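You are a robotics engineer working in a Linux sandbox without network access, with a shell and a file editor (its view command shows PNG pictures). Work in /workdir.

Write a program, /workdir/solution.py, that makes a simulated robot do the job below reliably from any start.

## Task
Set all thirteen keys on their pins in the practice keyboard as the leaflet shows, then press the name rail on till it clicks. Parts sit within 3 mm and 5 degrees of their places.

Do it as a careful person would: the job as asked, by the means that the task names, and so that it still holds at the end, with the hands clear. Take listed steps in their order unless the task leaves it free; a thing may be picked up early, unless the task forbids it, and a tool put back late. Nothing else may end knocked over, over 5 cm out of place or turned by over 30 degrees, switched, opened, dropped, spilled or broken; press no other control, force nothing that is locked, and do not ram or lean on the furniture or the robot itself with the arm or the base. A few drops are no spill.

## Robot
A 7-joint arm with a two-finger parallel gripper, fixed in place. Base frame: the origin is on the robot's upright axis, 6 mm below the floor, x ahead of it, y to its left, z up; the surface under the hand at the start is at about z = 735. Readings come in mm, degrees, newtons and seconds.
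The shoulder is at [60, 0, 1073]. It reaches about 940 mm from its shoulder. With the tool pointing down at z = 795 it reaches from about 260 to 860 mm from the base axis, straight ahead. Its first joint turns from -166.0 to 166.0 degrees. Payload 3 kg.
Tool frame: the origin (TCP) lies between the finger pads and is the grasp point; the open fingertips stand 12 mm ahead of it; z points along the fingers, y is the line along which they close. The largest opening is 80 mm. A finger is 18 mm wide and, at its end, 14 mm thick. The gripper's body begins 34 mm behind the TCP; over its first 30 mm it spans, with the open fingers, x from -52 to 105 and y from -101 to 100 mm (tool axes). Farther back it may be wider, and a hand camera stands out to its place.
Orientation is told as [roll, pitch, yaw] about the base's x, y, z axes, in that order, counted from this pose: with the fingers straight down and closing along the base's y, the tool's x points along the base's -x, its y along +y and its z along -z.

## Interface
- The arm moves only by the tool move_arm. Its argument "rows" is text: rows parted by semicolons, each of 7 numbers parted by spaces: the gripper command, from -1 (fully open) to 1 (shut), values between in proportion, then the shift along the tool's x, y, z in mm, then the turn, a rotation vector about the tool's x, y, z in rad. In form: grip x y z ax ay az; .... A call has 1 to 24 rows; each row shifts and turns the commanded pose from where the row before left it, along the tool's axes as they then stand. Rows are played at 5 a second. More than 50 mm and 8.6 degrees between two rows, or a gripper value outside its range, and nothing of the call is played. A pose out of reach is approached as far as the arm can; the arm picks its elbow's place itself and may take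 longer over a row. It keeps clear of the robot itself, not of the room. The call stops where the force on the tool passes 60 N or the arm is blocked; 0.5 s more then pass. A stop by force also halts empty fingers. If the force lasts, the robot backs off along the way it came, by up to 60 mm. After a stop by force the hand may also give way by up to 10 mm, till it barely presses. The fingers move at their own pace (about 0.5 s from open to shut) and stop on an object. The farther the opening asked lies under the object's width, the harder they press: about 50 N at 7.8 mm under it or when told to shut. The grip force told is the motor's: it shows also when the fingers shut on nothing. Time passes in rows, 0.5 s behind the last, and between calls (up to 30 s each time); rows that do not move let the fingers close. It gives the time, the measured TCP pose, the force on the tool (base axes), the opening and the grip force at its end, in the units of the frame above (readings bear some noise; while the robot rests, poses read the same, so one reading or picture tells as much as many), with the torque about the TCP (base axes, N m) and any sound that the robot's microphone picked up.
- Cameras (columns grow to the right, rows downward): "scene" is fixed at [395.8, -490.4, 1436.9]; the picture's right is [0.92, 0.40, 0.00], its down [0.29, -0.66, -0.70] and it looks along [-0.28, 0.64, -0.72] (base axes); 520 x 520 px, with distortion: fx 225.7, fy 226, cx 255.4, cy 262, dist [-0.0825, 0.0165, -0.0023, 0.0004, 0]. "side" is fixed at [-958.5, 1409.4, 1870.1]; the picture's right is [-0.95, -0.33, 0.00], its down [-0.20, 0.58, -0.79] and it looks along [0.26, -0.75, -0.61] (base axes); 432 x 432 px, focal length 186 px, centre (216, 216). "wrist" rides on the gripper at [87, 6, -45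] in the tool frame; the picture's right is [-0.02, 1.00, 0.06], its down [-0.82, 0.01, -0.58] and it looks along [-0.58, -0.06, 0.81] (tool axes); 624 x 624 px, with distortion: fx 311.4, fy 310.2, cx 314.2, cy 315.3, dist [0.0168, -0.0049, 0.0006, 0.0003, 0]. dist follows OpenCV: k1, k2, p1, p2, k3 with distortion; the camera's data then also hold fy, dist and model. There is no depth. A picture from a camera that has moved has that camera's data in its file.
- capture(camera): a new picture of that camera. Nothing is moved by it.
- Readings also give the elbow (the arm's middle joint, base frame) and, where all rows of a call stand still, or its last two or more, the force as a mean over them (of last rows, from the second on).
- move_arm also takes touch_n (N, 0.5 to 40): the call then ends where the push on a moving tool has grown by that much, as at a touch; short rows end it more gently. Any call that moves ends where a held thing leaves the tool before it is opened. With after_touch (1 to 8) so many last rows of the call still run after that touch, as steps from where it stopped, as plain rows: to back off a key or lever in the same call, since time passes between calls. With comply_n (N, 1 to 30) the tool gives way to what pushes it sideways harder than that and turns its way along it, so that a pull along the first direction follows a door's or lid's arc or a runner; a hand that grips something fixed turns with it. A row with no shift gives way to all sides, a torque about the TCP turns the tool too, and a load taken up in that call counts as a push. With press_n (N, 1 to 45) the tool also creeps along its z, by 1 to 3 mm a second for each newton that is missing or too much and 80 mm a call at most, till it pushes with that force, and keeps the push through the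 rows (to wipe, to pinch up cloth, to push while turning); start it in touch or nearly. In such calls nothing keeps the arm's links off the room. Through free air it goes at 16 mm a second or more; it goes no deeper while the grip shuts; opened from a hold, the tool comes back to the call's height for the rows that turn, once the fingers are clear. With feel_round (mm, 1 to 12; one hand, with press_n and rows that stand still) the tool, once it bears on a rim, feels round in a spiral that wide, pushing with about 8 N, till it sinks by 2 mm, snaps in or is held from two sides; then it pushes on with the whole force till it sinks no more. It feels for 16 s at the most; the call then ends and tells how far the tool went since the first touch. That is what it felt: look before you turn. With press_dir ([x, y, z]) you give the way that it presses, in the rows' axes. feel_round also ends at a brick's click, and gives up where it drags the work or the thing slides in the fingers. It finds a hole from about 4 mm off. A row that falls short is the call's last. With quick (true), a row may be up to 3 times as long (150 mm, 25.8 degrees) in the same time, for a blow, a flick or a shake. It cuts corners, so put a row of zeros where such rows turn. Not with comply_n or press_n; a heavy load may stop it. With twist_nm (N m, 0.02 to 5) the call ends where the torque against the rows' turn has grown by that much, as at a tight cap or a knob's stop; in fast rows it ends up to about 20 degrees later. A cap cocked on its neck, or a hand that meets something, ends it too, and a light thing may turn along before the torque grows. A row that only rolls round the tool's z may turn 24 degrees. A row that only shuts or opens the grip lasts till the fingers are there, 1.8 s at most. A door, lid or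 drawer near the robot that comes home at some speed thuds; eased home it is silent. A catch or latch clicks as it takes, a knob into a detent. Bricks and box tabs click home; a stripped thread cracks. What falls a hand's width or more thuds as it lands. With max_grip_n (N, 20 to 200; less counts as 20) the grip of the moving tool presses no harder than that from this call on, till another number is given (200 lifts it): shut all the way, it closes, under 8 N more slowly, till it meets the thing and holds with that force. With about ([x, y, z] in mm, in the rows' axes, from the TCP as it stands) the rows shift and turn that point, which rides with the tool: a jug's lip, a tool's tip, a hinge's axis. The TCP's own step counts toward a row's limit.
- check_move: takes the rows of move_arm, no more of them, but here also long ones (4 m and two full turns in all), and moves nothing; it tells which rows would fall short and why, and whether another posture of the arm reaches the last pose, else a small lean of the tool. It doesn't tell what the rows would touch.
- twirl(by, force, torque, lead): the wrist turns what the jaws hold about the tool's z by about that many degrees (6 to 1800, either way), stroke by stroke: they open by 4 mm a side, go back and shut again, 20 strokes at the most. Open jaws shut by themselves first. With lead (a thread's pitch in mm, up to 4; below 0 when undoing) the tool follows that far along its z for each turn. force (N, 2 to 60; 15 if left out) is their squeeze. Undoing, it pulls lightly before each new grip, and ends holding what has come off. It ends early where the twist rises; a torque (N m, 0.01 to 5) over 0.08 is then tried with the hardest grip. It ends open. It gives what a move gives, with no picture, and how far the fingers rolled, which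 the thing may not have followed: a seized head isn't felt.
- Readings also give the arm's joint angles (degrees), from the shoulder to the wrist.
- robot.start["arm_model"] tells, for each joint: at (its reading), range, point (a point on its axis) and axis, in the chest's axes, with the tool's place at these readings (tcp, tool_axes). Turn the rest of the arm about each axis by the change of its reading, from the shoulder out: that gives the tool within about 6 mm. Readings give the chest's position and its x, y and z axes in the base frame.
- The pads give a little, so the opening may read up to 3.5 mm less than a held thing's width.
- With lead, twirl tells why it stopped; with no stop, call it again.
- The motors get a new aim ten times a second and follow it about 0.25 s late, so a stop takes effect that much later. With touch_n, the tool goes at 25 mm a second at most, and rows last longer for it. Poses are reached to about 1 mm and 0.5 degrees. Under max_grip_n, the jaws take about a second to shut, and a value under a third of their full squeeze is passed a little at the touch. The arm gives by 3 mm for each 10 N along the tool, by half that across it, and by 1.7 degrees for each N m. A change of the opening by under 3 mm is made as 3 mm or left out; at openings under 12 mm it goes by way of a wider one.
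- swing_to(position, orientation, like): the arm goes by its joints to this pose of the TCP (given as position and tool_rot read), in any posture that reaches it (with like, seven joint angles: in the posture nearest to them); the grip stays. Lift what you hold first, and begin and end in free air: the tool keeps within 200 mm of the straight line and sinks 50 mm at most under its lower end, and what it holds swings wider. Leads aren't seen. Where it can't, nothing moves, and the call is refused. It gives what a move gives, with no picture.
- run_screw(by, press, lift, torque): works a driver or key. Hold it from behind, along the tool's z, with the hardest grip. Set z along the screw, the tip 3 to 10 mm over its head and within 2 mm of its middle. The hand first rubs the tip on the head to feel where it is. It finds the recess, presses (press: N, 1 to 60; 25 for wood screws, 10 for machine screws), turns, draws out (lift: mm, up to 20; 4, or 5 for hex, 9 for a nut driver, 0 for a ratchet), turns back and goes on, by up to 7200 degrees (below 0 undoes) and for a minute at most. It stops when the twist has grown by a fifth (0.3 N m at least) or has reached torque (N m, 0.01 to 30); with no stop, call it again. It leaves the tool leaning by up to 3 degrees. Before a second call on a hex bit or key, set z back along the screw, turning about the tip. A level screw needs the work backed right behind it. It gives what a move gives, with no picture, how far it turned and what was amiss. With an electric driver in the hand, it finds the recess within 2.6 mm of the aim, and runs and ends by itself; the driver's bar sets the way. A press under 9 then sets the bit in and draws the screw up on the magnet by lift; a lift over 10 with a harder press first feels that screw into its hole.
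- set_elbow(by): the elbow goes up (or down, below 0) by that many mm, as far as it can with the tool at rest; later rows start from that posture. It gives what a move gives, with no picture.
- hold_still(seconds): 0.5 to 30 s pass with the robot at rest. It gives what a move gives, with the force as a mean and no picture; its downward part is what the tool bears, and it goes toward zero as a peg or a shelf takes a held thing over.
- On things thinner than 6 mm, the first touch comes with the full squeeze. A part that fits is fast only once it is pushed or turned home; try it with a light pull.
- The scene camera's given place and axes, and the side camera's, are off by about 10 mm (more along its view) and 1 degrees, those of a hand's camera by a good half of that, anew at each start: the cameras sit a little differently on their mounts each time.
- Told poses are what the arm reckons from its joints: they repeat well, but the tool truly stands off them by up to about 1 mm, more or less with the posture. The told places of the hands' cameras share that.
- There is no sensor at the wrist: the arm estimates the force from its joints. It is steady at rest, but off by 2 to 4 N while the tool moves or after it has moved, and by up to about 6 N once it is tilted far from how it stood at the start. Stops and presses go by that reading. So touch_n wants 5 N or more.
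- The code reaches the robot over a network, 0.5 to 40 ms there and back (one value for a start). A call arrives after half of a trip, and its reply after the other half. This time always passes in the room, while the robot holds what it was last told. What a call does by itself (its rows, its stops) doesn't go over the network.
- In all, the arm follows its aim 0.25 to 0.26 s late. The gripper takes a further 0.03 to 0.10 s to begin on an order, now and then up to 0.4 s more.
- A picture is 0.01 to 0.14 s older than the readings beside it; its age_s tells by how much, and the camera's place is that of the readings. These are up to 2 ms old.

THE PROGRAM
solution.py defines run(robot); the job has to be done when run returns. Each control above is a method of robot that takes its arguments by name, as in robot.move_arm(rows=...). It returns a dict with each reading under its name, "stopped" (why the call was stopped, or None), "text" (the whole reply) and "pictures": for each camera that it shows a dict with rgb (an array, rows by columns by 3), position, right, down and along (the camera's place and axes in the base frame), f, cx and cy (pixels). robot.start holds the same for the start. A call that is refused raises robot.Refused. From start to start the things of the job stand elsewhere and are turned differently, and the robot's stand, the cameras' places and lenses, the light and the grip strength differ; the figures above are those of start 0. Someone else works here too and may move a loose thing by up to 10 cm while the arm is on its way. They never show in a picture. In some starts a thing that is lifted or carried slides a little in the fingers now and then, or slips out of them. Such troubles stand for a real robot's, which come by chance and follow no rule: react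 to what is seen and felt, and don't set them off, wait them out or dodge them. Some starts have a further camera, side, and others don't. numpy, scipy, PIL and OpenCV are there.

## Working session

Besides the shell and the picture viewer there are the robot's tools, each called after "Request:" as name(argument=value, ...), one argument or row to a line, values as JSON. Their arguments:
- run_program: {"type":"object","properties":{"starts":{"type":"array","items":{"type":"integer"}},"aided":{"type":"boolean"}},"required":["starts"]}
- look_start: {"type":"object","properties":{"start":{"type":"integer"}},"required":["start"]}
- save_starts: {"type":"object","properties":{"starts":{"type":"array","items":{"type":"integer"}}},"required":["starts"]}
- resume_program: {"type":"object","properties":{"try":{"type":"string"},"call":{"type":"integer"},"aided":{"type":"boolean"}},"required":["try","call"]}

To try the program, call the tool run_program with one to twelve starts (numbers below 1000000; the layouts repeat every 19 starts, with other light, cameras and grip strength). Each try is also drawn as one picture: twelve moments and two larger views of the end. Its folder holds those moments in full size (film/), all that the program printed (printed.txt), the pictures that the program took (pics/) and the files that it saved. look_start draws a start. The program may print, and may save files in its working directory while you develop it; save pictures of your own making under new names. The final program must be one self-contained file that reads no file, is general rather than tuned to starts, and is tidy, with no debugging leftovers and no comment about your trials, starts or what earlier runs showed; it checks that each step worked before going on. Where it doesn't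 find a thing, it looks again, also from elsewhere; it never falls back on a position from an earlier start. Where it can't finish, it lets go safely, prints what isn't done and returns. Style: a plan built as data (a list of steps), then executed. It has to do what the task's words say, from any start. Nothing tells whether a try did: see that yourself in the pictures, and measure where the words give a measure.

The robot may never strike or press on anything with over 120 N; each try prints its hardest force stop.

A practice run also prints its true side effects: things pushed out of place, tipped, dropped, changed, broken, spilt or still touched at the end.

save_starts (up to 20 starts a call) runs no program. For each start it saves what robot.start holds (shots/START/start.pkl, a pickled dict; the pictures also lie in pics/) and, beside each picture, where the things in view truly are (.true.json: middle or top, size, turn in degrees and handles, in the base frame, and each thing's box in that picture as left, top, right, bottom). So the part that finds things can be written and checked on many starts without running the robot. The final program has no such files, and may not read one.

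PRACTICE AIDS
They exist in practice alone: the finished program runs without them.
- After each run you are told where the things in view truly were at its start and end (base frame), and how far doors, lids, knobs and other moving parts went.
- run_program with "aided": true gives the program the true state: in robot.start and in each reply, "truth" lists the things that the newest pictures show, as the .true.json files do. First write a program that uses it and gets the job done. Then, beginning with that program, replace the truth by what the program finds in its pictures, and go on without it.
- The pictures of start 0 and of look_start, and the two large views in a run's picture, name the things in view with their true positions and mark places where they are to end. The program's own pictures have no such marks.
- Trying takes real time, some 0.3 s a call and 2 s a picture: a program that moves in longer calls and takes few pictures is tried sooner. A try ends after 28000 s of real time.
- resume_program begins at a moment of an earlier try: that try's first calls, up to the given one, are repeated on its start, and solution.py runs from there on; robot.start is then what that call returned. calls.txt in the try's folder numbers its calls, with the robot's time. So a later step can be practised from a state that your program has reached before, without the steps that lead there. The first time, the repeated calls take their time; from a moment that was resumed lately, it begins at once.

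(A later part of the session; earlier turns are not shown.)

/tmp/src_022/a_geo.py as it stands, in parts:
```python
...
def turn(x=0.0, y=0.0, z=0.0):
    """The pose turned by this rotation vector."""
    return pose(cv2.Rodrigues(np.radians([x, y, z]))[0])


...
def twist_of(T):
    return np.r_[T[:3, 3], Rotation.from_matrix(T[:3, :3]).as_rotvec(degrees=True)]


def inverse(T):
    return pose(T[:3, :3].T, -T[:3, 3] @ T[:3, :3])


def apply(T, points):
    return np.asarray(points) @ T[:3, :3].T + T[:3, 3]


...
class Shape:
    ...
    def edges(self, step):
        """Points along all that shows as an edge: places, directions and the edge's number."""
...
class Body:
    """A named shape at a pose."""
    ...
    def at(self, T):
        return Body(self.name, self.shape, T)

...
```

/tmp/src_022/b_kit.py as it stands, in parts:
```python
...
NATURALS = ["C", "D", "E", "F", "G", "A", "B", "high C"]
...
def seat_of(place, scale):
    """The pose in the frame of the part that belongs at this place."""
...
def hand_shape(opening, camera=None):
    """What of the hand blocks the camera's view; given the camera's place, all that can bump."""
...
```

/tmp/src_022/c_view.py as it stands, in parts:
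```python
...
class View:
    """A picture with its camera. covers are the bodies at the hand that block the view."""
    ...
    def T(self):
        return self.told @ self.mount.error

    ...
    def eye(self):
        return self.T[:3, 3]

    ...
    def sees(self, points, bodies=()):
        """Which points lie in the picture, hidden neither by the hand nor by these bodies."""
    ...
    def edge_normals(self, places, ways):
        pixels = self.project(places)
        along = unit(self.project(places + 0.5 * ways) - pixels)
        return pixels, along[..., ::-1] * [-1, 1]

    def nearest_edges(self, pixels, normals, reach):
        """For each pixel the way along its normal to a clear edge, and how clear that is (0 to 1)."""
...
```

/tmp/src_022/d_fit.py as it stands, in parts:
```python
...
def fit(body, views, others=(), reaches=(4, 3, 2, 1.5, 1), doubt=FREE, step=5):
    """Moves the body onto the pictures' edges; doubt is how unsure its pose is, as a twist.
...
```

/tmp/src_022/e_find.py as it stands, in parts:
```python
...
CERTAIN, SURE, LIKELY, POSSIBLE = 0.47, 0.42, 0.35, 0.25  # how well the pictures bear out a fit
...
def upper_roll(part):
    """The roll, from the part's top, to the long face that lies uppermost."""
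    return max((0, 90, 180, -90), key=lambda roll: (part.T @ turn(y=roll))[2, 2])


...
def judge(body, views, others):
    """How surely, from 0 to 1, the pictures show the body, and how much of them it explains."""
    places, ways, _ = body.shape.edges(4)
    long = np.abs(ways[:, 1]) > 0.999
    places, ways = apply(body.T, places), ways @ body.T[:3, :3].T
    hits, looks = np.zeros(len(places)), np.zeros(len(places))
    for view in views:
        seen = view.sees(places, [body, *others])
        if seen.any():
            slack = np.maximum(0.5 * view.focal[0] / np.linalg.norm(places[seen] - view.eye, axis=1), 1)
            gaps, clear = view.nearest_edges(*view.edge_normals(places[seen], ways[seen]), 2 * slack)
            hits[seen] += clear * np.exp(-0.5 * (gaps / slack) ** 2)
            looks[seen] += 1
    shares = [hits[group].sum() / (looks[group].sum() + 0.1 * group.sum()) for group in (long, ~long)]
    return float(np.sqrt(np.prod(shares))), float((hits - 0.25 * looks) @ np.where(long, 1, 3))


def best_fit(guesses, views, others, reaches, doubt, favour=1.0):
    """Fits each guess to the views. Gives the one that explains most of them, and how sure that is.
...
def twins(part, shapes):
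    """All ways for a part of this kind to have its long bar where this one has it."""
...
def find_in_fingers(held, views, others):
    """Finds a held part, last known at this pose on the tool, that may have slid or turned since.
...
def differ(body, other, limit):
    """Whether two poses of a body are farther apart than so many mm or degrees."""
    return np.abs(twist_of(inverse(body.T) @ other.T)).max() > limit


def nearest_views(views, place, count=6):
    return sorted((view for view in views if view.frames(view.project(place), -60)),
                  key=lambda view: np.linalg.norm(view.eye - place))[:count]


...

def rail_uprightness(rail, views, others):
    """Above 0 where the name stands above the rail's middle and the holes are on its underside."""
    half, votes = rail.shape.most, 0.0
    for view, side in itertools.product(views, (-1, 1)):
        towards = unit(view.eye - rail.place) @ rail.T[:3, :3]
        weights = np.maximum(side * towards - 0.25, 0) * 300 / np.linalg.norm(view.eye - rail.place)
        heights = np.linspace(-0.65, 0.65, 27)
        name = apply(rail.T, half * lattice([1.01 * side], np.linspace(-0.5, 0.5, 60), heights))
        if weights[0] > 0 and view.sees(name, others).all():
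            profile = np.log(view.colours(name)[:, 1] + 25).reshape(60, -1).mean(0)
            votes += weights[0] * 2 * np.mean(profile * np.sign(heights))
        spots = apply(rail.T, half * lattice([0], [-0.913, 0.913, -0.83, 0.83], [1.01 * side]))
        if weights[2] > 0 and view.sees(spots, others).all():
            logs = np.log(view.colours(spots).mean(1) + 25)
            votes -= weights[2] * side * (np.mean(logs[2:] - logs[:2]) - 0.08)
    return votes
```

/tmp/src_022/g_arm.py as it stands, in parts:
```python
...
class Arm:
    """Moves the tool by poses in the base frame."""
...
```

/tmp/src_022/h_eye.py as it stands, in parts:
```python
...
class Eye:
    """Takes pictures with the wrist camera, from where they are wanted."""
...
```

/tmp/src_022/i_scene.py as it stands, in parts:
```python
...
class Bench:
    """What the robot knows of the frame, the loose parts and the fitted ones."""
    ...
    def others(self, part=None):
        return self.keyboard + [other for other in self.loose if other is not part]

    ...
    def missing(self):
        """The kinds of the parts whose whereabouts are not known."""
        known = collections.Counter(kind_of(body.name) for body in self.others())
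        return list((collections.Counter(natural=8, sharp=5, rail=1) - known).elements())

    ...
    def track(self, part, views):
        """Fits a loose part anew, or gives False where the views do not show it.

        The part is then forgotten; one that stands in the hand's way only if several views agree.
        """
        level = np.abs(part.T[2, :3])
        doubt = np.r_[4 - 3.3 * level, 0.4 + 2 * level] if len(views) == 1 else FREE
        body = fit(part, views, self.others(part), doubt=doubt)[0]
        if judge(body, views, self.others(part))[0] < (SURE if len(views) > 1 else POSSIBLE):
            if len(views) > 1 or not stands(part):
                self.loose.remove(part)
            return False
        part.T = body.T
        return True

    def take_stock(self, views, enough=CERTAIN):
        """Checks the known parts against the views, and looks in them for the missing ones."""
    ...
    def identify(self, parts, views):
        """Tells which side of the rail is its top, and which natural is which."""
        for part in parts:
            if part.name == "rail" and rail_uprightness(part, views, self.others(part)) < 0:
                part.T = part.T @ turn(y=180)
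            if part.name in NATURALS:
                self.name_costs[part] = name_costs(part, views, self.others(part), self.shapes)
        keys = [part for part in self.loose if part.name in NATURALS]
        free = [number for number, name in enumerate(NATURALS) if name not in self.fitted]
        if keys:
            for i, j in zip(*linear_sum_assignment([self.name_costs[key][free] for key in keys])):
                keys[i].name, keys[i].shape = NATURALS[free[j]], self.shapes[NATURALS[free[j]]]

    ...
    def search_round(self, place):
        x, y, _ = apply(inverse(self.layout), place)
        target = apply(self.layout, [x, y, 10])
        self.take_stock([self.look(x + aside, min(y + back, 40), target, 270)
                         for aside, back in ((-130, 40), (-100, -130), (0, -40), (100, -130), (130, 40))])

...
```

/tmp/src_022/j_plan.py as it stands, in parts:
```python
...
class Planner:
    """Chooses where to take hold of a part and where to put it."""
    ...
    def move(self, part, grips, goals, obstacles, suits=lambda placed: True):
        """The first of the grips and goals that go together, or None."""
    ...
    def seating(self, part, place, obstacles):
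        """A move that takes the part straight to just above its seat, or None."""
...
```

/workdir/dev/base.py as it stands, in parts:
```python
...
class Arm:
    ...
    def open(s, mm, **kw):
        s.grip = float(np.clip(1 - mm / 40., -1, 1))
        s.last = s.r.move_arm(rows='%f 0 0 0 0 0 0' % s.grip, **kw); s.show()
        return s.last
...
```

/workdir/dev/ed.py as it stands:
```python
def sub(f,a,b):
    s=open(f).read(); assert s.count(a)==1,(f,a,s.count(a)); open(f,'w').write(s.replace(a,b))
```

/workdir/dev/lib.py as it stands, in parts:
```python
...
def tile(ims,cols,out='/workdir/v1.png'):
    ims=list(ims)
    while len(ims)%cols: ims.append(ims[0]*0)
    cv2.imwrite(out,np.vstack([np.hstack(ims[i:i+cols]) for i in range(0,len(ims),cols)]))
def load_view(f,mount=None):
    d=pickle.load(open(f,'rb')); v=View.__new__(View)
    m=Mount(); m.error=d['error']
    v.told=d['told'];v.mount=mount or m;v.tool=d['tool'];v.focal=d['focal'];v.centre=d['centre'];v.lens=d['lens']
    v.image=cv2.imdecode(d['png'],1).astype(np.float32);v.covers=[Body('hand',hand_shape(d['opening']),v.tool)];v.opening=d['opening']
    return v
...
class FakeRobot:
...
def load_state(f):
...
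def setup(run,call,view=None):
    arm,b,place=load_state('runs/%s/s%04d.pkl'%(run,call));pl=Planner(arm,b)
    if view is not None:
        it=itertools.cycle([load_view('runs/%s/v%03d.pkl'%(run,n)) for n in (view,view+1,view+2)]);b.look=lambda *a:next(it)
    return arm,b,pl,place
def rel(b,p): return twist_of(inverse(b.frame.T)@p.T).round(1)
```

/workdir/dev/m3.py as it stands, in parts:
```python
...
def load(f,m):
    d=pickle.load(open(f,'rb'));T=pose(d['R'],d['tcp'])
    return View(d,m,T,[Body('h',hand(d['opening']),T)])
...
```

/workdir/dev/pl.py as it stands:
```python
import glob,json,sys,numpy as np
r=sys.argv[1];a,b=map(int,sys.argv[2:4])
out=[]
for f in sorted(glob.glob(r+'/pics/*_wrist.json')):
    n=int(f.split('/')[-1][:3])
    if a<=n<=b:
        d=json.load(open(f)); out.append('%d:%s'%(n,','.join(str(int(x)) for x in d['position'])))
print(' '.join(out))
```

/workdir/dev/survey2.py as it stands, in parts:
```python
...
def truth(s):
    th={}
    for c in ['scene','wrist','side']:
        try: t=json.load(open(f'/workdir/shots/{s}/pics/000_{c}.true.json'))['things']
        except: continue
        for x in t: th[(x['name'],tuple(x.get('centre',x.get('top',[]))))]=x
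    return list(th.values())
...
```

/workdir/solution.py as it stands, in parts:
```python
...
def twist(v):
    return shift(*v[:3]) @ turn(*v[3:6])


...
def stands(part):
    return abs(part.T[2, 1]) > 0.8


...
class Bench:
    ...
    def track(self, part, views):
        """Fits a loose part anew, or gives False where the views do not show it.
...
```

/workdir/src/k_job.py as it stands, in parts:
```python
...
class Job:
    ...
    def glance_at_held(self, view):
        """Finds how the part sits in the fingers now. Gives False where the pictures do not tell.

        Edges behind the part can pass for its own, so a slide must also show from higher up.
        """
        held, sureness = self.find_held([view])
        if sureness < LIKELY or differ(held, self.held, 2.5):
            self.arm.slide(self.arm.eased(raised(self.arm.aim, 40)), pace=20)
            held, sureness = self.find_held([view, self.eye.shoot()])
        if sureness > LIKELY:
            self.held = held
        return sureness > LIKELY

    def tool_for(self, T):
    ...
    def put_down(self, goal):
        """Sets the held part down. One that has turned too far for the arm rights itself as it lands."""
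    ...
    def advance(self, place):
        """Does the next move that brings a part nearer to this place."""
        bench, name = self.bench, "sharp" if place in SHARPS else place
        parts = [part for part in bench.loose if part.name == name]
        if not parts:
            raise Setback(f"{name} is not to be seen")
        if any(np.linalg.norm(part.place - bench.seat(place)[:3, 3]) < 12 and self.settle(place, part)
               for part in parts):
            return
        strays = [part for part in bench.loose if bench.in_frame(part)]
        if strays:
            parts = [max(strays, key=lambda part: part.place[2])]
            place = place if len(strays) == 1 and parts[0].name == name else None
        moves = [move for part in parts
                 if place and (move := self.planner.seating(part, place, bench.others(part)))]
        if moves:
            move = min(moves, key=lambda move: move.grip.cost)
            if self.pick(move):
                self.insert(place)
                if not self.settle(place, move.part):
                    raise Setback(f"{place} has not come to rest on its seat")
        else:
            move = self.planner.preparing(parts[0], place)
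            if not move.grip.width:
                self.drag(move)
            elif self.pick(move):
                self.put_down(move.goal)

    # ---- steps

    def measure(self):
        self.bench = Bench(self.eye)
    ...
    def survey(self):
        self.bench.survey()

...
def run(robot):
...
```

```bash
cd /workdir && cat > dev/replay.py <<'E'
# offline replay of runs of the final build (pictures + json only)
exec(open('/workdir/dev/lib.py').read())
import os
class Rep:
    def __init__(s,run):
        s.r='/workdir/runs/'+run; rb=FakeRobot(); rb.start=pickle.load(open('/workdir/shots/%s/start.pkl'%run.split('start')[1],'rb'))
        s.arm=Arm(rb); s.eye=Eye(s.arm)
        s.ns=sorted(int(f.split('/')[-1].split('_')[0]) for f in glob.glob(s.r+'/pics/*_wrist.json'))[1:]
        s.it=iter(s.ns); s.eye.shoot_from=s.nxt; s.eye.look=lambda *a:s.nxt()
        s.b=Bench(s.eye)
    def nxt(s,*a):
        s.n=next(s.it); return s.view(s.n)
    def view(s,n,opening=80):
        d=json.load(open(s.r+'/pics/%03d_wrist.json'%n)); d['rgb']=cv2.imread(s.r+'/pics/%03d_wrist.png'%n)[:,:,::-1]
        v=View(d,s.eye.mount); v.tool=v.told@inverse(s.eye.told); v.covers=[Body('hand',hand_shape(opening),v.tool)]; v.n=n
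        return v
E
cat > /tmp/t1.py <<'E'
exec(open('/workdir/dev/replay.py').read())
R=Rep('024_start581023');b=R.b;print(R.n,b.scale)
b.survey();print(R.n,b.missing())
rail=[p for p in b.loose if p.name=='rail'][0];print(rel(b,rail),upper_roll(rail),rail.place)
def show(views):
    for t in twins(rail,b.shapes)[:2]:
        for re in ((2,1),(4,3,2,1.5,1)):
            f=fit(t,views,b.keyboard,re,(2,)*6,3)[0];print('  ',re,upper_roll(f),f.place,np.round(judge(f,views,b.keyboard),2))
print('survey');show(nearest_views([R.view(n) for n in (43,47,50,54,57,63,69,72,76,82)],rail.place))
print('round');show([R.view(n) for n in (485,488,493,496,501)])
print('507');show([R.view(507)])
print('510');show([R.view(510,30)])
E
timeout 500 python3 /tmp/t1.py
```

```text
40 0.9286697005143884
82 []
[ 333.4 -172.6    6.7    3.     3.3  -85.4] 0 [413.15 105.8  743.89]
survey
   (2, 1) 0 [413.15 105.8  743.9 ] [  0.55 371.98]
   (4, 3, 2, 1.5, 1) 0 [413.15 105.8  743.89] [  0.55 372.13]
   (2, 1) -90 [412.85 105.5  742.85] [  0.35 127.5 ]
   (4, 3, 2, 1.5, 1) -90 [411.41 104.43 745.39] [  0.54 375.35]
round
   (2, 1) 0 [413.73 106.04 742.98] [  0.51 357.23]
   (4, 3, 2, 1.5, 1) 0 [414.12 106.32 742.65] [  0.51 361.31]
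   (2, 1) -90 [412.69 105.05 741.14] [  0.39 211.55]
   (4, 3, 2, 1.5, 1) -90 [410.53 103.47 746.26] [  0.61 503.  ]
507
   (2, 1) 0 [414.41 104.56 740.54] [ 0.48 64.94]
   (4, 3, 2, 1.5, 1) 0 [414.7  104.34 739.87] [ 0.49 68.23]
   (2, 1) -90 [414.27 105.66 745.21] [ 0.26 17.53]
   (4, 3, 2, 1.5, 1) -90 [410.34 103.77 747.63] [  0.63 105.38]
510
   (2, 1) 0 [415.98 103.44 739.38] [ 0.45 59.08]
   (4, 3, 2, 1.5, 1) 0 [416.29 103.05 739.06] [ 0.48 81.83]
   (2, 1) -90 [412.12 104.24 744.25] [ 0.31 25.74]
   (4, 3, 2, 1.5, 1) -90 [410.74 103.54 746.37] [  0.63 103.48]
```

```bash
cd /workdir && cat > /tmp/t2.py <<'E'
exec(open('/workdir/dev/replay.py').read())
R=Rep('024_start117');b=R.b
b.survey();print(R.n,b.missing())
for n in 'CD':
    p=[p for p in b.loose if p.name==n][0];b.loose.remove(p);p.T=seat_of(n,b.scale);b.fitted[n]=p
E=[p for p in b.loose if p.name=='E'][0];pl=Planner(R.arm,b);m=pl.seating(E,'E',b.others(E));print(twist_of(m.grip.T))
held=E.at(inverse(m.grip.T))
def parts(body,view,others):
    places, ways, num = body.shape.edges(4);long = np.abs(ways[:, 1]) > 0.999;loc=places
    places, ways = apply(body.T, places), ways @ body.T[:3, :3].T
    seen = view.sees(places, [body, *others])
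    slack = np.maximum(0.5 * view.focal[0] / np.linalg.norm(places[seen] - view.eye, axis=1), 1)
    gaps, clear = view.nearest_edges(*view.edge_normals(places[seen], ways[seen]), 2 * slack)
    h=clear*np.exp(-0.5*(gaps/slack)**2);L=long[seen]
    return 'long %d/%d %.2f cross %d/%d'%(L.sum(),long.sum(),h[L].mean(),(~L).sum(),(~long).sum()),h[~L]
for ns in ((163,165),(213,215),(263,265)):
    vs=[R.view(n,m.grip.width-1) for n in ns]
    for k in (1,2):
        f,s=find_in_fingers(held,vs[:k],b.keyboard);print(ns,k,'%.3f'%s,twist_of(f.T@m.grip.T),*parts(f.at(vs[k-1].tool@f.T),vs[k-1],b.keyboard))
E
timeout 500 python3 /tmp/t2.py; python3 dev/pl.py runs/024_start117 325 440
echo; grep -h "^find_held 1" runs/02[12]_*/printed.txt | python3 -c "
import sys,re,numpy as np,collections
d=collections.defaultdict(list)
for l in sys.stdin:
    m=re.search(r'sure ([\d.]+) TRUE (\w+)',l)
    if m: d['sharp' if m[2]=='sharp' else 'rail' if m[2]=='name' else 'nat'].append(float(m[1]))
for k,v in d.items(): print(k,len(v),np.sort(v)[:14],np.median(v))"
```

```text
89 []
[  4.25 -50.    16.73 127.28 127.28  -0.  ]
(163, 165) 1 0.327 [-0.75  0.17  1.06  0.07  0.25  0.07] long 44/228 0.88 cross 8/106 [0.48 0.42 0.39 0.42 0.48 0.42 0.39 0.42]
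(163, 165) 2 0.318 [-0.78  0.17  1.07  0.03  0.19  0.08] long 44/228 0.84 cross 8/106 [0.45 0.38 0.38 0.42 0.45 0.38 0.38 0.42]
(213, 215) 1 0.319 [-0.42  0.15  0.71  0.   -0.13  0.13] long 43/228 0.88 cross 8/106 [0.4  0.35 0.5  0.38 0.4  0.35 0.5  0.38]
(213, 215) 2 0.314 [-0.4   0.15  0.7  -0.02 -0.17  0.12] long 43/228 0.84 cross 8/106 [0.38 0.35 0.42 0.46 0.38 0.35 0.42 0.46]
(263, 265) 1 0.342 [-0.15  0.16  0.56  0.03  0.28  0.08] long 43/228 0.90 cross 8/106 [0.45 0.47 0.51 0.42 0.45 0.47 0.51 0.42]
(263, 265) 2 0.334 [-0.14  0.16  0.54  0.03  0.2   0.09] long 43/228 0.85 cross 8/106 [0.46 0.39 0.44 0.46 0.46 0.39 0.44 0.46]
329:586,39,1050 332:382,87,1049 337:246,237,1048 341:283,599,900 344:283,599,827 354:391,526,909 356:391,526,949 363:283,599,866 365:283,600,905 367:282,600,818 369:282,600,858 377:247,736,1019 380:148,632,1020 383:282,599,1020 386:262,457,1020 389:396,506,1018 392:281,600,901 395:282,599,828 405:391,527,909 407:392,527,948 409:393,526,865 411:392,528,848 414:392,526,865 416:392,527,841 426:229,486,934 429:291,396,934 432:448,357,901 435:448,359,828

nat 200 [0.45 0.47 0.5  0.51 0.52 0.53 0.54 0.54 0.54 0.54 0.55 0.56 0.57 0.57] 0.66
sharp 136 [0.2  0.41 0.42 0.46 0.47 0.47 0.47 0.48 0.48 0.49 0.5  0.5  0.5  0.5 ] 0.63
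rail 44 [0.45 0.48 0.52 0.53 0.53 0.53 0.55 0.55 0.55 0.56 0.56 0.58 0.59 0.59] 0.62
```

```bash
cd /workdir && cat > /tmp/t3.py <<'E'
exec(open('/workdir/dev/replay.py').read())
ims=[]
for run in ('024_start118','024_start902314'):
    R=Rep(run);b=R.b
    b.survey();print(R.n,b.missing(),b.level)
    G=[p for p in b.loose if p.name=='G'][0];print(rel(b,G),G.place,G.T[2,:3])
    P={n:np.array(json.load(open(R.r+'/pics/%03d_wrist.json'%n))['position']) for n in R.ns}
    first=[n for n in R.ns if P[n][1]<-300 and P[n][2]<950][0];k=R.ns.index(first)
    print(' '.join('%d:%s'%(n,','.join(str(int(x)) for x in P[n])) for n in R.ns[k:k+18]))
    for n in R.ns[k:k+5]:
        im=cv2.resize(cv2.imread(R.r+f'/pics/{n:03d}_wrist.png')[::-1,::-1],(300,300),interpolation=cv2.INTER_AREA)
        cv2.putText(im,f'{run[9:]} {n}',(5,15),0,.5,(0,0,255),1);ims.append(im)
tile(ims,5)
E
timeout 550 python3 /tmp/t3.py
```

```text
94 [] 734.207253775894
[474.   29.8   0.3   6.1 -91.7   8.6] [ 528.37 -347.33  734.51] [ 1.   -0.03 -0.03]
229:423,-359,887 232:422,-358,818 240:370,-60,859 243:371,-60,810 251:391,409,1071 257:381,128,1071 262:371,-151,1071 267:363,-235,945 271:364,-236,877 278:516,-375,979 283:364,-231,911 285:364,-231,863 294:407,-35,1010 299:235,-65,1011 302:322,-168,1012 307:231,-269,1010 310:404,-303,1011 317:392,407,1070
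82 [] 733.873084933888
[472.2  28.5   0.7  -9.3  86.3   7. ] [ 527.61 -345.93  734.54] [-1.   -0.03  0.06]
218:423,-362,887 221:423,-362,821 230:367,-61,858 232:367,-61,812 241:401,409,1054 246:392,128,1054 251:382,-150,1054 257:362,-236,942 260:362,-235,878 267:418,-270,980 271:362,-230,911 273:362,-230,863 281:407,-46,994 287:242,-67,993 290:328,-171,993 295:239,-261,994 298:404,-291,994 305:402,409,1054
```

View /workdir/v1.png

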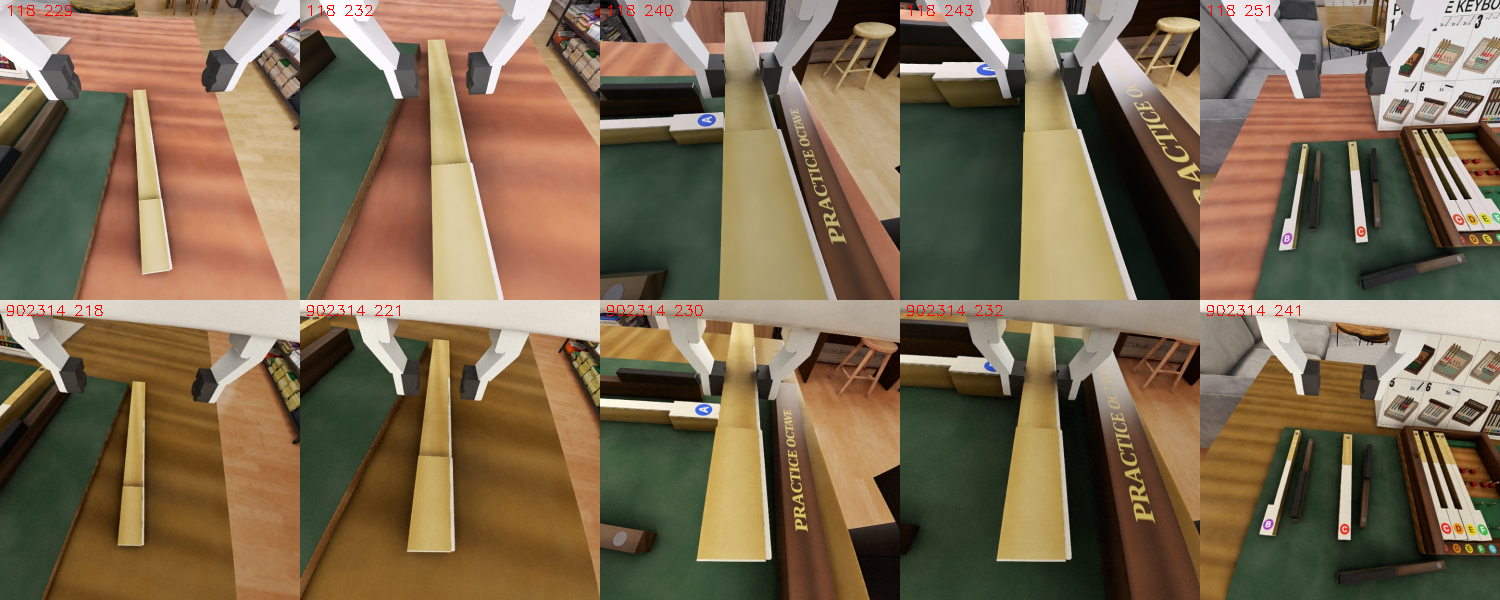

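```bash
cd /workdir && cat > /tmp/t4.py <<'E'
exec(open('/workdir/dev/replay.py').read())
ims=[]
for run,ns in (('024_start118',(271,278,283)),('024_start902314',(260,267,271))):
    for n in ns:
        im=cv2.resize(cv2.imread(f'/workdir/runs/{run}/pics/{n:03d}_wrist.png')[::-1,::-1],(250,250),interpolation=cv2.INTER_AREA)
        cv2.putText(im,f'{run[9:]} {n}',(5,15),0,.5,(0,0,255),1);ims.append(im)
    r='/workdir/runs/'+run
    al=sorted(int(f.split('/')[-1].split('_')[0]) for f in glob.glob(r+'/pics/*_wrist.json'))
    P={n:np.array(json.load(open(r+'/pics/%03d_wrist.json'%n))['position']) for n in al}
    low=[n for n in al if n>ns[-1] and P[n][2]<990][:15 if '118' in run else 9]
    print(' '.join('%d:%s'%(n,','.join(str(int(x)) for x in P[n])) for n in low))
    for n in low:
        im=cv2.resize(cv2.imread(f'{r}/pics/{n:03d}_wrist.png')[::-1,::-1],(250,250),interpolation=cv2.INTER_AREA)
        cv2.putText(im,f'{run[9:]} {n}',(5,15),0,.5,(0,0,255),1);ims.append(im)
tile(ims,6)
E
python3 /tmp/t4.py
```

```text
285:364,-231,863 333:363,-239,944 336:365,-238,874 343:516,-379,979 345:517,-379,932 374:418,-267,963 384:350,450,907 387:349,450,948 389:350,450,859 391:350,450,900 405:467,235,905 408:466,235,831 456:365,425,946 459:364,426,881 468:462,542,979
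273:362,-230,863 321:361,-239,943 324:362,-240,874 331:412,-270,979 333:413,-270,931 362:517,-376,964 371:363,-236,907 373:363,-236,859 380:370,-41,904
```

View /workdir/v1.png

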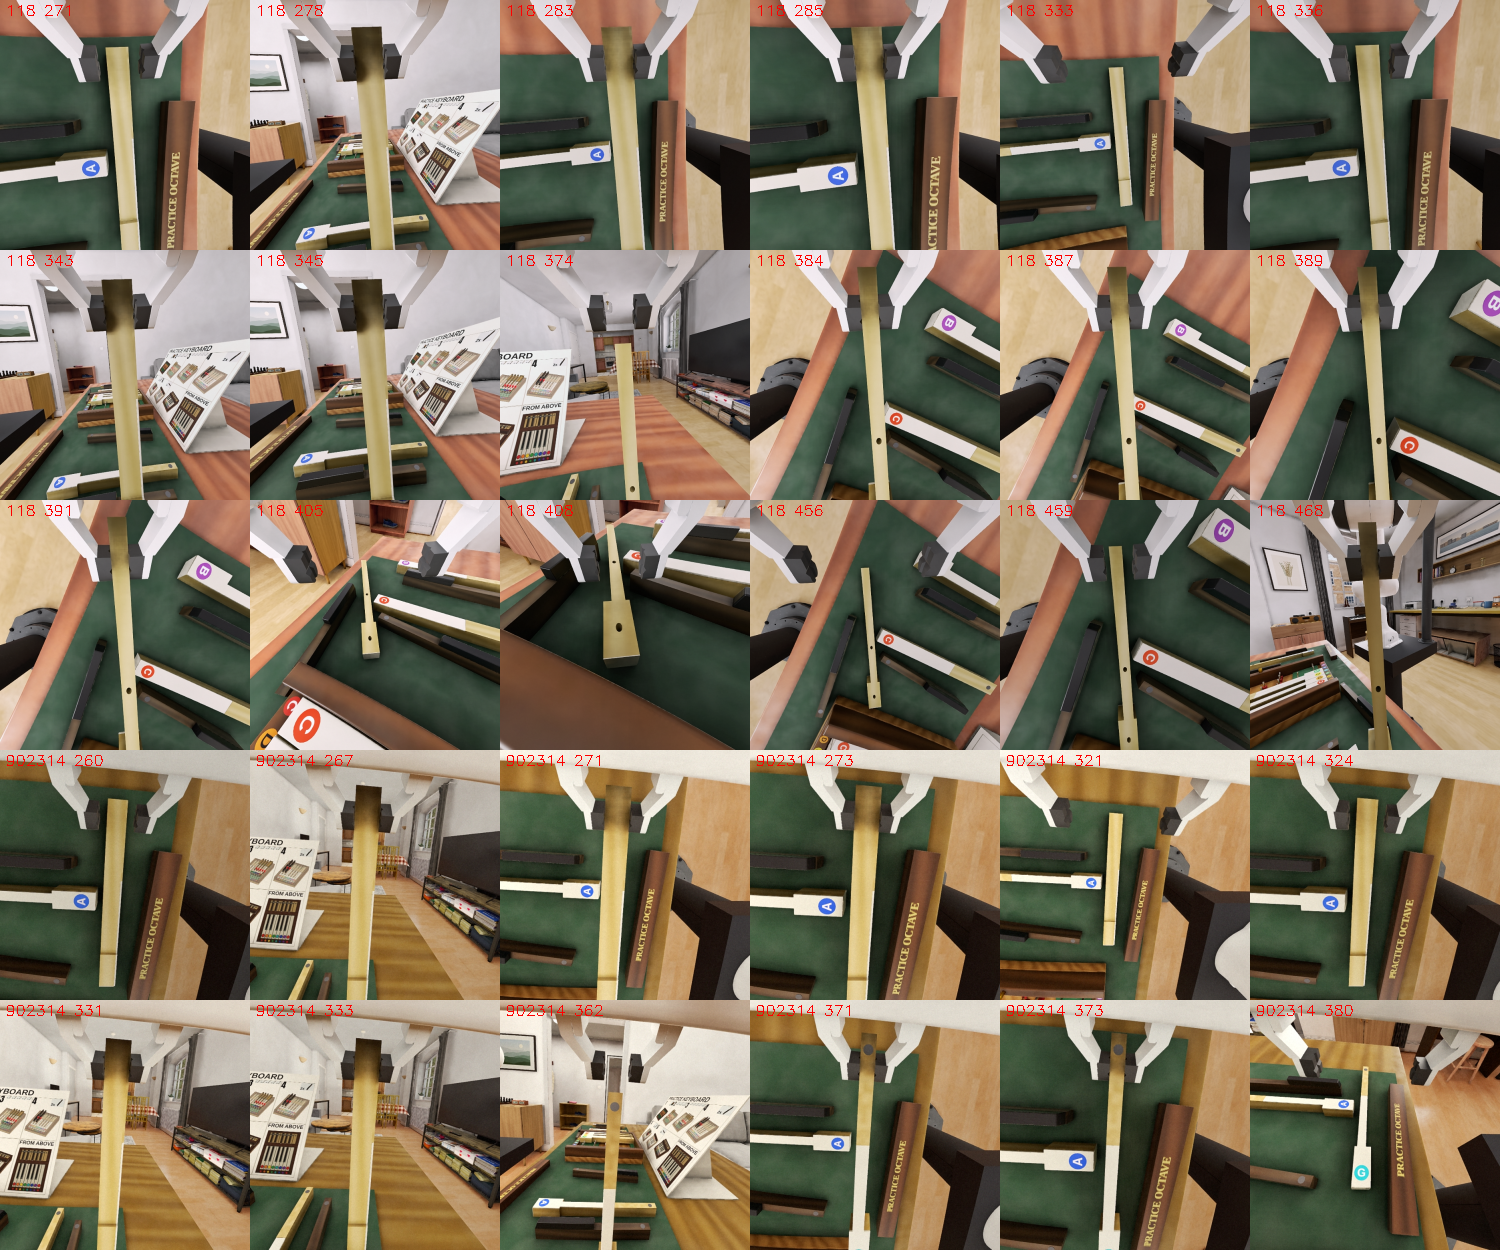

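```bash
cd /workdir && rm -rf /tmp/src_024 && cp -r src /tmp/src_024 && cp solution.py /workdir/dev/final_024.py && cat > dev/faces.py <<'E'
exec(open('/workdir/dev/lib.py').read())
import os
cv2.setNumThreads(1)
out=[]
runs=sorted(sum([glob.glob('runs/'+p) for p in ('019_*','020_*','021_*','022_*')],[]))[int(sys.argv[1])::2]
for r in runs:
    L=[l for l in open(r+'/printed.txt') if l.startswith(('ADVANCE','PICK','   [view','track '))]
    for i,l in enumerate(L):
        if l.startswith('ADVANCE'): call=int(l.split()[-3])
        if l.startswith('PICK') and i+2<len(L) and L[i+1].startswith('   [view') and ' True ' in L[i+2]:
            name=l[5:l.index(' grip')];n=int(L[i+1][9:-2]);g=twist(np.array(eval(l[l.index('grip')+5:l.index(' w ')])))
            arm,b,place=load_state(r+'/s%04d.pkl'%call);v=load_view(r+'/v%03d.pkl'%n)
            p=min([p for p in b.loose if p.name==name],key=lambda p:np.linalg.norm((p.T@g-v.tool)[:2,3]))
            if not b.track(p,[v]): continue
            e=[judge(fit(t,[v],b.others(p),(4,3,2,1.5,1),(2,)*6,3)[0],[v],b.others(p))[1] for t in twins(p,{name:p.shape})[:4]]
            out.append((r[5:],call,n,name,upper_roll(p),stands(p),e))
pickle.dump(out,open('/tmp/faces%s.pkl'%sys.argv[1],'wb'))
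E
export OMP_NUM_THREADS=1 OPENBLAS_NUM_THREADS=1; timeout 560 python3 dev/faces.py 0 & timeout 560 python3 dev/faces.py 1; wait
python3 - <<'E'
import pickle,numpy as np
o=sum([pickle.load(open('/tmp/faces%d.pkl'%k,'rb')) for k in (0,1)],[])
print(len(o))
def ratio(x):
    e=x[-1]; return (max(e[1],e[3]) if x[3]=='rail' else max(e[1:]))/max(e[0],1)
for kind in ('nat','sharp','rail'):
    s=sorted([x for x in o if (x[3] if x[3] in('sharp','rail') else 'nat')==kind],key=ratio,reverse=True)
    print(kind,len(s),'median %.2f'%np.median([ratio(x) for x in s]))
    for x in s[:7]: print('  ',x[:6],np.round(x[6]),'%.2f'%ratio(x))
E
```

```text
Traceback (most recent call last):
  File "/workdir/dev/faces.py", line 13, in <module>
    p=min([p for p in b.loose if p.name==name],key=lambda p:np.linalg.norm((p.T@g-v.tool)[:2,3]))
ValueError: min() iterable argument is empty
Traceback (most recent call last):
  File "<stdin>", line 2, in <module>
FileNotFoundError: [Errno 2] No such file or directory: '/tmp/faces0.pkl'
```

```bash
cd /workdir && sed -i 's/^            p=min(\[p for/            if not any(p.name==name for p in b.loose): continue\n            p=min([p for/' dev/faces.py
export OMP_NUM_THREADS=1 OPENBLAS_NUM_THREADS=1; timeout 560 python3 dev/faces.py 0
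cat > dev/faces2.py <<'E'
import pickle,numpy as np
o=sum([pickle.load(open('/tmp/faces%d.pkl'%k,'rb')) for k in (0,1)],[])
print(len(o))
def ratio(x):
    e=x[-1]; return (max(e[1],e[3]) if x[3]=='rail' else max(e[1:]))/max(e[0],1)
for kind in ('nat','sharp','rail'):
    s=sorted([x for x in o if (x[3] if x[3] in('sharp','rail') else 'nat')==kind],key=ratio,reverse=True)
    print(kind,len(s),'median %.2f'%np.median([ratio(x) for x in s]))
    for x in s[:6]: print('  ',*x[:6],np.round(x[6]),'%.2f'%ratio(x))
E
python3 dev/faces2.py
```

```text
572
nat 304 median 0.47
   019_start33 363 104 high C -90 False [106. 110. 275.  87.] 2.59
   019_start34 270 79 high C 180 False [112. 112. 205. 120.] 1.84
   019_start27 403 110 high C 90 False [101.  84. 183. 109.] 1.81
   019_start31 94 30 D 180 False [ 87.  46. 157. 106.] 1.79
   019_start33 399 111 high C -90 True [ 93. 109. 109. 159.] 1.72
   019_start27 543 143 high C 90 False [114.  93. 196. 121.] 1.71
sharp 202 median 0.69
   021_start69 453 114 sharp 0 False [ 69. -10.  79.  -9.] 1.15
   021_start44 304 86 sharp 0 False [ 88. -11.  98. -12.] 1.11
   022_start53 358 100 sharp 0 False [ 75. -13.  80.  -6.] 1.06
   019_start33 711 189 sharp 0 False [117.   5. 120.  13.] 1.03
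   022_start54 309 83 sharp 0 False [ 65. -22.  67. -20.] 1.02
   021_start43 277 76 sharp 0 False [112. -11. 114. -15.] 1.02
rail 66 median 0.41
   019_start30 777 200 rail -90 False [98. 57. 98. 57.] 0.58
   019_start30 821 210 rail -90 False [101.  58. 101.  58.] 0.58
   020_start40 691 184 rail 0 False [125.  70. 125.  68.] 0.56
   022_start49 480 129 rail 0 False [118.  65. 118.  65.] 0.55
   021_start43 427 118 rail 90 False [80. 44. 80. 44.] 0.55
   019_start30 890 221 rail 0 False [130.  72. 130.  72.] 0.55
```

```bash
cd /workdir && cat > /tmp/t5.py <<'E'
exec(open('/workdir/dev/lib.py').read())
o=sum([pickle.load(open('/tmp/faces%d.pkl'%k,'rb')) for k in (0,1)],[])
ims=[]
for x in sorted(o):
    e=x[-1];ra=max(e[1:])/max(e[0],1)
    if x[3] in NATURALS and (ra>0.85 or x[4]!=0):
        r='runs/'+x[0];arm,b,place=load_state(r+'/s%04d.pkl'%x[1]);p=[p for p in b.loose if p.name==x[3]][0]
        tr={n:t for c,n,t in pickle.load(open(r+'/truth.pkl','rb'))}.get(x[2])
        t=min(tr,key=lambda t:np.linalg.norm(np.array(t.get('centre',[0,0,0]))-p.place)) if tr else {}
        print(*x[:6],np.round(e),'%.2f'%ra,'->',upper_roll(twins(p,{p.name:p.shape})[int(np.argmax(e))]),'TRUE',t.get('name','')[:6],t.get('tilt'))
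E
python3 /tmp/t5.py
```

```text
019_start0 323 88 high C 90 False [109.  83. 145. 107.] 1.33 -> -90 TRUE wide r 0
019_start25 292 79 high C 0 False [224. 129. 134. 197.] 0.88 -> 0 TRUE wide r 0
019_start27 331 96 high C -90 False [269. 171. 160. 148.] 0.64 -> -90 TRUE wide r 0
019_start27 403 110 high C 90 False [101.  84. 183. 109.] 1.81 -> -90 TRUE wide r 0
019_start27 543 143 high C 90 False [114.  93. 196. 121.] 1.71 -> -90 TRUE wide r 90
019_start30 251 72 high C -90 False [114. 109. 118.  91.] 1.03 -> 90 TRUE wide r 0
019_start30 326 88 high C 180 False [ 83. 124. 106.  83.] 1.50 -> 90 TRUE red do 0
019_start30 545 140 high C -90 False [123. 113. 167.  85.] 1.35 -> 90 TRUE wide r 90
019_start30 577 147 high C 180 True [100.  50.  52.  50.] 0.52 -> 90 TRUE wide r 90
019_start31 94 30 D 180 False [ 87.  46. 157. 106.] 1.79 -> 0 TRUE teal d 0
019_start33 363 104 high C -90 False [106. 110. 275.  87.] 2.59 -> 90 TRUE wide r 0
019_start33 399 111 high C -90 True [ 93. 109. 109. 159.] 1.72 -> 0 TRUE wide r 90
019_start33 516 138 high C 180 True [107.  65.  67.  65.] 0.62 -> 90 TRUE wide r 90
019_start34 270 79 high C 180 False [112. 112. 205. 120.] 1.84 -> 0 TRUE wide r 0
019_start34 338 94 high C 90 True [56. 69. 71. 66.] 1.28 -> -90 TRUE wide r 90
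019_start35 76 24 C 180 False [78. 21. 12.  5.] 0.27 -> 180 TRUE yellow 0Traceback (most recent call last):
  File "/tmp/t5.py", line 8, in <module>
    tr={n:t for c,n,t in pickle.load(open(r+'/truth.pkl','rb'))}.get(x[2])
                                     ~~~~^^^^^^^^^^^^^^^^^^^^^
FileNotFoundError: [Errno 2] No such file or directory: 'runs/019_start36/truth.pkl'
```

```bash
cd /workdir && sed -i "s/if x\[3\] in NATURALS and/if x[0]>'020' and x[3] in NATURALS and/" /tmp/t5.py && python3 /tmp/t5.py; python3 dev/log2.py runs/019_start{0,27,33,34} | cut -c1-260; grep -m1 -A6 "ADVANCE high C call 323" runs/019_start0/printed.txt | cut -c1-200
```

```text
020_start42 176 51 G -90 False [269.  63. 150.   7.] 0.56 -> -90 TRUE teal d 90
020_start42 210 58 G -90 False [147.  49. 120.   0.] 0.82 -> -90 TRUE teal d 90
020_start42 269 71 G -90 False [146.  58. 129.  -6.] 0.88 -> -90 TRUE teal d 90
020_start42 305 78 G -90 True [90. -1. 54. -4.] 0.60 -> 0 TRUE teal d 90
020_start42 461 114 high C 0 False [249. 281. 180. 170.] 1.13 -> -90 TRUE wide r 0
020_start47 280 75 high C 0 False [200. 122. 127. 205.] 1.02 -> 90 TRUE wide r 0
021_start28 271 71 high C 0 False [206. 127. 134. 281.] 1.37 -> 90 TRUE wide r 0
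021_start44 280 79 high C 0 False [196. 120. 127. 206.] 1.05 -> 90 TRUE wide r 0
021_start45 267 72 high C 0 False [219. 220. 136. 124.] 1.00 -> -90 TRUE wide r 0
022_start46 306 84 high C 0 False [231. 135. 139. 295.] 1.28 -> 90 TRUE wide r 0
== runs/019_start0
C@72/20 !the held thing left the tool | F@177/48 drag F | high C@323/85 stand high C | high C@359/92 lay high C, !high C is no longer where it was, missing ['natural'] | high C@398/101 missing ['natural'], stand high C | high C@530/132 lay high C | rail@741/18
== runs/019_start27
E@119/35 !E is no longer where it was | F@188/53 drag F | high C@331/93 stand high C, !high C has turned in the fingers | high C@403/107 stand high C | high C@435/114 lay high C, !high C is no longer where it was, missing ['natural'] | high C@475/123 lay high 
== runs/019_start33
E@137/39 lay E | F@197/53 drag F | high C@363/101 stand high C | high C@399/108 lay high C, !high C is no longer where it was, missing ['natural'] | high C@441/118 stand high C | high C@516/135 lay high C | rail@747/200 press, END real 2482
== runs/019_start34
G@171/48 !G is no longer where it was | high C@270/76 stand high C | high C@302/83 !no way to take hold of high C | high C@338/91 lay high C, !high C is no longer where it was, missing ['natural'] | high C@378/101 missing ['natural'], missing ['natural'], !hig
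ADVANCE high C call 323 view 85
      . t513.6 n12  [154.0, 689.4, 1023.3] err [-0.3, 0.5, 1.1, 0.2, -0.0, -0.2] F [-0.6, -1.5, 0.9] op 80.1 0.1 J [76, 28, 7, 85, -4, 66, 39]  
      . t514.5 n1  [154.1, 689.4, 1025.1] err [-0.4, 0.5, -0.7, 0.2, -0.1, -0.2] F [-1.5, -1.1, 0.7] op 80.1 0.0 J [76, 28, 7, 85, -4, 66, 39]  
   [view 85]
      . t516.9 n8  [312.8, 429.3, 1023.3] err [0.3, -0.5, 1.1, -0.0, -0.1, -0.1] F [-1.8, 0.0, 0.0] op 80.1 0.0 J [59, -5, 0, 132, 0, 53, 29]  
      . t517.8 n1  [312.5, 429.7, 1024.6] err [0.4, -0.0, -0.2, 0.0, -0.1, 0.4] F [-1.4, -0.7, 0.5] op 80.1 0.0 J [59, -5, 0, 132, 0, 53, 30]  
   [view 86]
```

```bash
cd /workdir && python3 - <<'E'
exec(open('dev/ed.py').read())
sub('src/e_find.py','''(looks[group].sum() + 0.1 * group.sum()) for group in (long, ~long)]''','''(looks[group].sum() + reserve) for group, reserve in ((long, 23), (~long, 5))]''')
sub('src/e_find.py','''def rail_uprightness(''','''def on_best_face(rail, views, others, favour=1.0):
    """The rail, which is nearly square in section, as it is or rolled onto its next face."""
    guesses = [rail, rail.at(rail.T @ turn(y=90))]
    return best_fit(guesses, nearest_views(views, rail.place), others, (4, 3, 2, 1.5, 1), (2,) * 6, favour)[0]


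def rail_uprightness(''')
sub('src/i_scene.py','''        level = np.abs(part.T[2, :3])
''','''        level, others = np.abs(part.T[2, :3]), self.others(part)
''')
sub('src/i_scene.py','''        body = fit(part, views, self.others(part), doubt=doubt)[0]
        if judge(body, views, self.others(part))[0] < (SURE if len(views) > 1 else POSSIBLE):
''','''        body = fit(part, views, others, doubt=doubt)[0]
        rolled = part.name == "rail" and not stands(part) and differ(on_best_face(body, views, others, 1.2), body, 45)
        if rolled or judge(body, views, others)[0] < (SURE if len(views) > 1 else POSSIBLE):
''')
sub('src/i_scene.py','''            if part.name == "rail" and rail_uprightness(part, views, self.others(part)) < 0:
                part.T = part.T @ turn(y=180)
''','''            if part.name == "rail":
                part.T = on_best_face(part, views, self.others(part)).T
                if rail_uprightness(part, views, self.others(part)) < 0:
                    part.T = part.T @ turn(y=180)
''')
sub('src/k_job.py','''        if sureness > LIKELY:
            self.held = held
        return sureness > LIKELY
''','''        seen = sureness > (LIKELY if differ(held, self.held, 2.5) else POSSIBLE)
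        if seen:
            self.held = held
        return seen
''')
sub('src/k_job.py','''                self.put_down(move.goal)

    # ---- steps''','''                self.put_down(move.goal)
                if upper_roll(move.part) and not stands(move.part):  # on its side, a key lies aslant
                    bench.search_round(move.part.place)

    # ---- steps''')
E
awk 'length>120{print FILENAME": "FNR}' src/*.py
cat > /tmp/t6.py <<'E'
exec(open('/workdir/dev/lib.py').read())
res=[]
for r in sorted(sum([glob.glob('runs/'+p) for p in ('019_*','020_*','021_*','022_*')],[])):
    L=[l for l in open(r+'/printed.txt') if l.startswith(('ADVANCE','PICK','   [view','track '))]
    for i,l in enumerate(L):
        if l.startswith('ADVANCE'): call=int(l.split()[-3])
        if l.startswith('PICK rail'):
            arm,b,place=load_state(r+'/s%04d.pkl'%call);p=[p for p in b.loose if p.name=='rail']
            if not p or stands(p[0]): continue
            p=p[0]
            for k in (1,3):
                if i+k+1<len(L) and L[i+k].startswith('   [view') and L[i+k+1].startswith('track rail True'):
                    v=load_view(r+'/v%03d.pkl'%int(L[i+k][9:-2]));ok=b.track(p,[v])
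                    e=[judge(fit(t,[v],b.others(p),(4,3,2,1.5,1),(2,)*6,3)[0],[v],b.others(p))[1] for t in twins(p,{'rail':p.shape})[:2]]
                    res.append((round(e[1]/e[0],2),k,ok,len(nearest_views([v],p.place))))
                    if not ok: break
print(len(res),sum(x[2] for x in res),min(x[3] for x in res),sorted(res)[-5:])
E
export OMP_NUM_THREADS=1 OPENBLAS_NUM_THREADS=1
(timeout 500 python3 /tmp/t6.py; timeout 300 python3 /tmp/t2.py | cut -c1-70) & 
cat > /tmp/t7.py <<'E'
exec(open('/workdir/dev/replay.py').read())
R=Rep('024_start581023');b=R.b;b.survey()
rail=[p for p in b.loose if p.name=='rail'][0];print('581023',upper_roll(rail),rail.place,b.track(rail,[R.view(507)]))
rail.T=fit(rail.at(rail.T@turn(y=90)),[R.view(n) for n in (485,488,493,496,501)])[0].T;print('wrong face accepted:',b.track(rail,[R.view(507)]),b.missing())
E
timeout 500 python3 /tmp/t7.py; wait; head -30 dev/sv.py
```

```text
101 101 1 [(0.79, 3, True, 1), (0.88, 3, True, 1), (0.89, 3, True, 1), (0.93, 3, True, 1), (1.16, 3, True, 1)]
89 []
[  4.25 -50.    16.73 127.28 127.28  -0.  ]
(163, 165) 1 0.390 [-0.75  0.17  1.06  0.07  0.25  0.07] long 44/228 0
(163, 165) 2 0.380 [-0.78  0.17  1.07  0.03  0.19  0.08] long 44/228 0
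(213, 215) 1 0.381 [-0.42  0.15  0.71  0.   -0.13  0.13] long 43/228 0
(213, 215) 2 0.374 [-0.4   0.15  0.7  -0.02 -0.17  0.12] long 43/228 0
(263, 265) 1 0.409 [-0.15  0.16  0.56  0.03  0.28  0.08] long 43/228 0
(263, 265) 2 0.399 [-0.14  0.16  0.54  0.03  0.2   0.09] long 43/228 0
# offline test of the survey on aided runs
exec(open('/workdir/dev/lib.py').read())
import multiprocessing,os
cv2.setNumThreads(1)
def one(run):
    L=[l.split() for l in open('runs/%s/printed.txt'%run) if l.startswith('ADVANCE')]
    call,last=int(L[0][-3]),int(L[0][-1])
    first=sum('[view' in l for l in itertools.takewhile(lambda l:not l.startswith('__init__'),open('runs/%s/printed.txt'%run)))
    arm,b,pl,place=setup(run,call);b.loose=[]
    views=[load_view('runs/%s/v%03d.pkl'%(run,n)) for n in range(first,first+10)]
    t=time.time();b.take_stock(views);t=time.time()-t
    A=pickle.load(open('runs/%s/truth.pkl'%run,'rb'))
    th=[e for c,n,x in A if first<=n<=first+10 for e in x if e['name'].split()[0] in NAMES]
    bad=[]
    for p in b.loose:
        e=min(th,key=lambda e:np.linalg.norm(e['centre']-p.place))
        tilt=angle_between(p.T[:3,2],UP);d=np.linalg.norm(e['centre']-p.place)
        yaw=wrap(heading(p.T[:,0])-e['yaw']) if e['tilt']<20 and p.name!='rail' else 0
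        if NAMES[e['name'].split()[0]]!=p.name or abs(tilt-e['tilt'])>8 or d>4 or abs(yaw)>3: bad.append((p.name,NAMES[e['name'].split()[0]],round(tilt),e['tilt'],round(d),round(yaw)))
    return '%s %ds min %.2f %s %s'%(run.replace('_start','.'),t,min(judge(p,nearest_views(views,p.place),b.others(p))[0] for p in b.loose),b.missing() or '',bad or '')
if __name__=='__main__':
    runs=sys.argv[1:] or [r for r in sorted(os.listdir('runs')) if r[:3] in('017','019','020','021') and os.path.exists('runs/%s/truth.pkl'%r) and r not in('017_start0','017_start4','017_start25','017_start27','016_start0')]
    with multiprocessing.Pool(2) as P:
        for r in P.imap(one,runs): print(r,end='; ',flush=True)Traceback (most recent call last):
  File "/tmp/t7.py", line 3, in <module>
    rail=[p for p in b.loose if p.name=='rail'][0];print('581023',upper_roll(rail),rail.place,b.track(rail,[R.view(507)]))
         ~~~~~~~~~~~~~~~~~~~~~~~~~~~~~~~~~~~~~~^^^
IndexError: list index out of range
```

```bash
cd /workdir && sed -i 's/on_best_face(body, views, others, 1.2)/on_best_face(body, views, others, 1.3)/' src/i_scene.py && cat > /tmp/t7.py <<'E'
exec(open('/workdir/dev/replay.py').read())
R=Rep('024_start581023');b=R.b
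vs=[R.nxt() for _ in range(10)]
_bf=best_fit
def best_fit(g,*a,**k):
    r=_bf(g,*a,**k)
    if r[0].name=='rail': print('  ',len(g),upper_roll(r[0]),r[0].place,round(r[1],2))
    return r
_ir=is_real
def is_real(p,*a):
    r=_ir(p,*a)
    if p.name=='rail' or not r or np.linalg.norm(p.place-[410,103,747])<40: print('real',p.name,upper_roll(p),p.place,r)
    return r
b.take_stock(vs);print(b.missing())
for p in b.loose: print(p.name,upper_roll(p),p.place.round(),'%.2f'%judge(p,nearest_views(vs,p.place),b.others(p))[0],end='; ')
E
timeout 500 python3 /tmp/t7.py
```

```text
real high C -90 [415.37 101.37 747.26] True
   1 -90 [286.21 276.02 743.73] 0.36
   8 -90 [286.33 275.79 742.54] 0.38
   1 -90 [286.22 275.96 743.28] 0.37
   8 -90 [286.41 275.71 742.28] 0.38
   8 0 [442.73 554.08 753.35] 0.55
   8 0 [442.65 554.01 753.47] 0.55
real rail 0 [442.65 554.01 753.47] False
   8 0 [333.17 571.84 775.84] 0.48
   8 180 [333.2  571.85 775.84] 0.48
real rail 180 [333.2  571.85 775.84] False
   2 -90 [407.16 388.37 749.93] 0.65
   8 -90 [407.14 388.37 749.92] 0.65
real rail -90 [407.14 388.37 749.92] False
   6 -90 [300.15 545.97 749.79] 0.58
   8 -90 [300.24 545.96 749.71] 0.59
real rail -90 [300.24 545.96 749.71] False
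   8 0 [473.47 548.67 752.58] 0.59
   8 0 [473.63 548.74 752.31] 0.55
real rail 0 [473.63 548.74 752.31] False
['rail']
E 0 [319. 620. 747.] 0.74; B 0 [185. 844. 748.] 0.76; sharp 0 [209. 806. 753.] 0.70; sharp 0 [269. 303. 753.] 0.67; sharp 0 [505. 322. 752.] 0.67; sharp 0 [286. 662. 753.] 0.69; high C 0 [256. 724. 748.] 0.80; C -90 [415. 101. 747.] 0.41; D 0 [232. 765. 748.] 0.78; F 0 [534. 390. 747.] 0.74; A 0 [548. 235. 747.] 0.63; sharp 0 [571. 198. 752.] 0.70; G 0 [593. 159. 747.] 0.62; 
```

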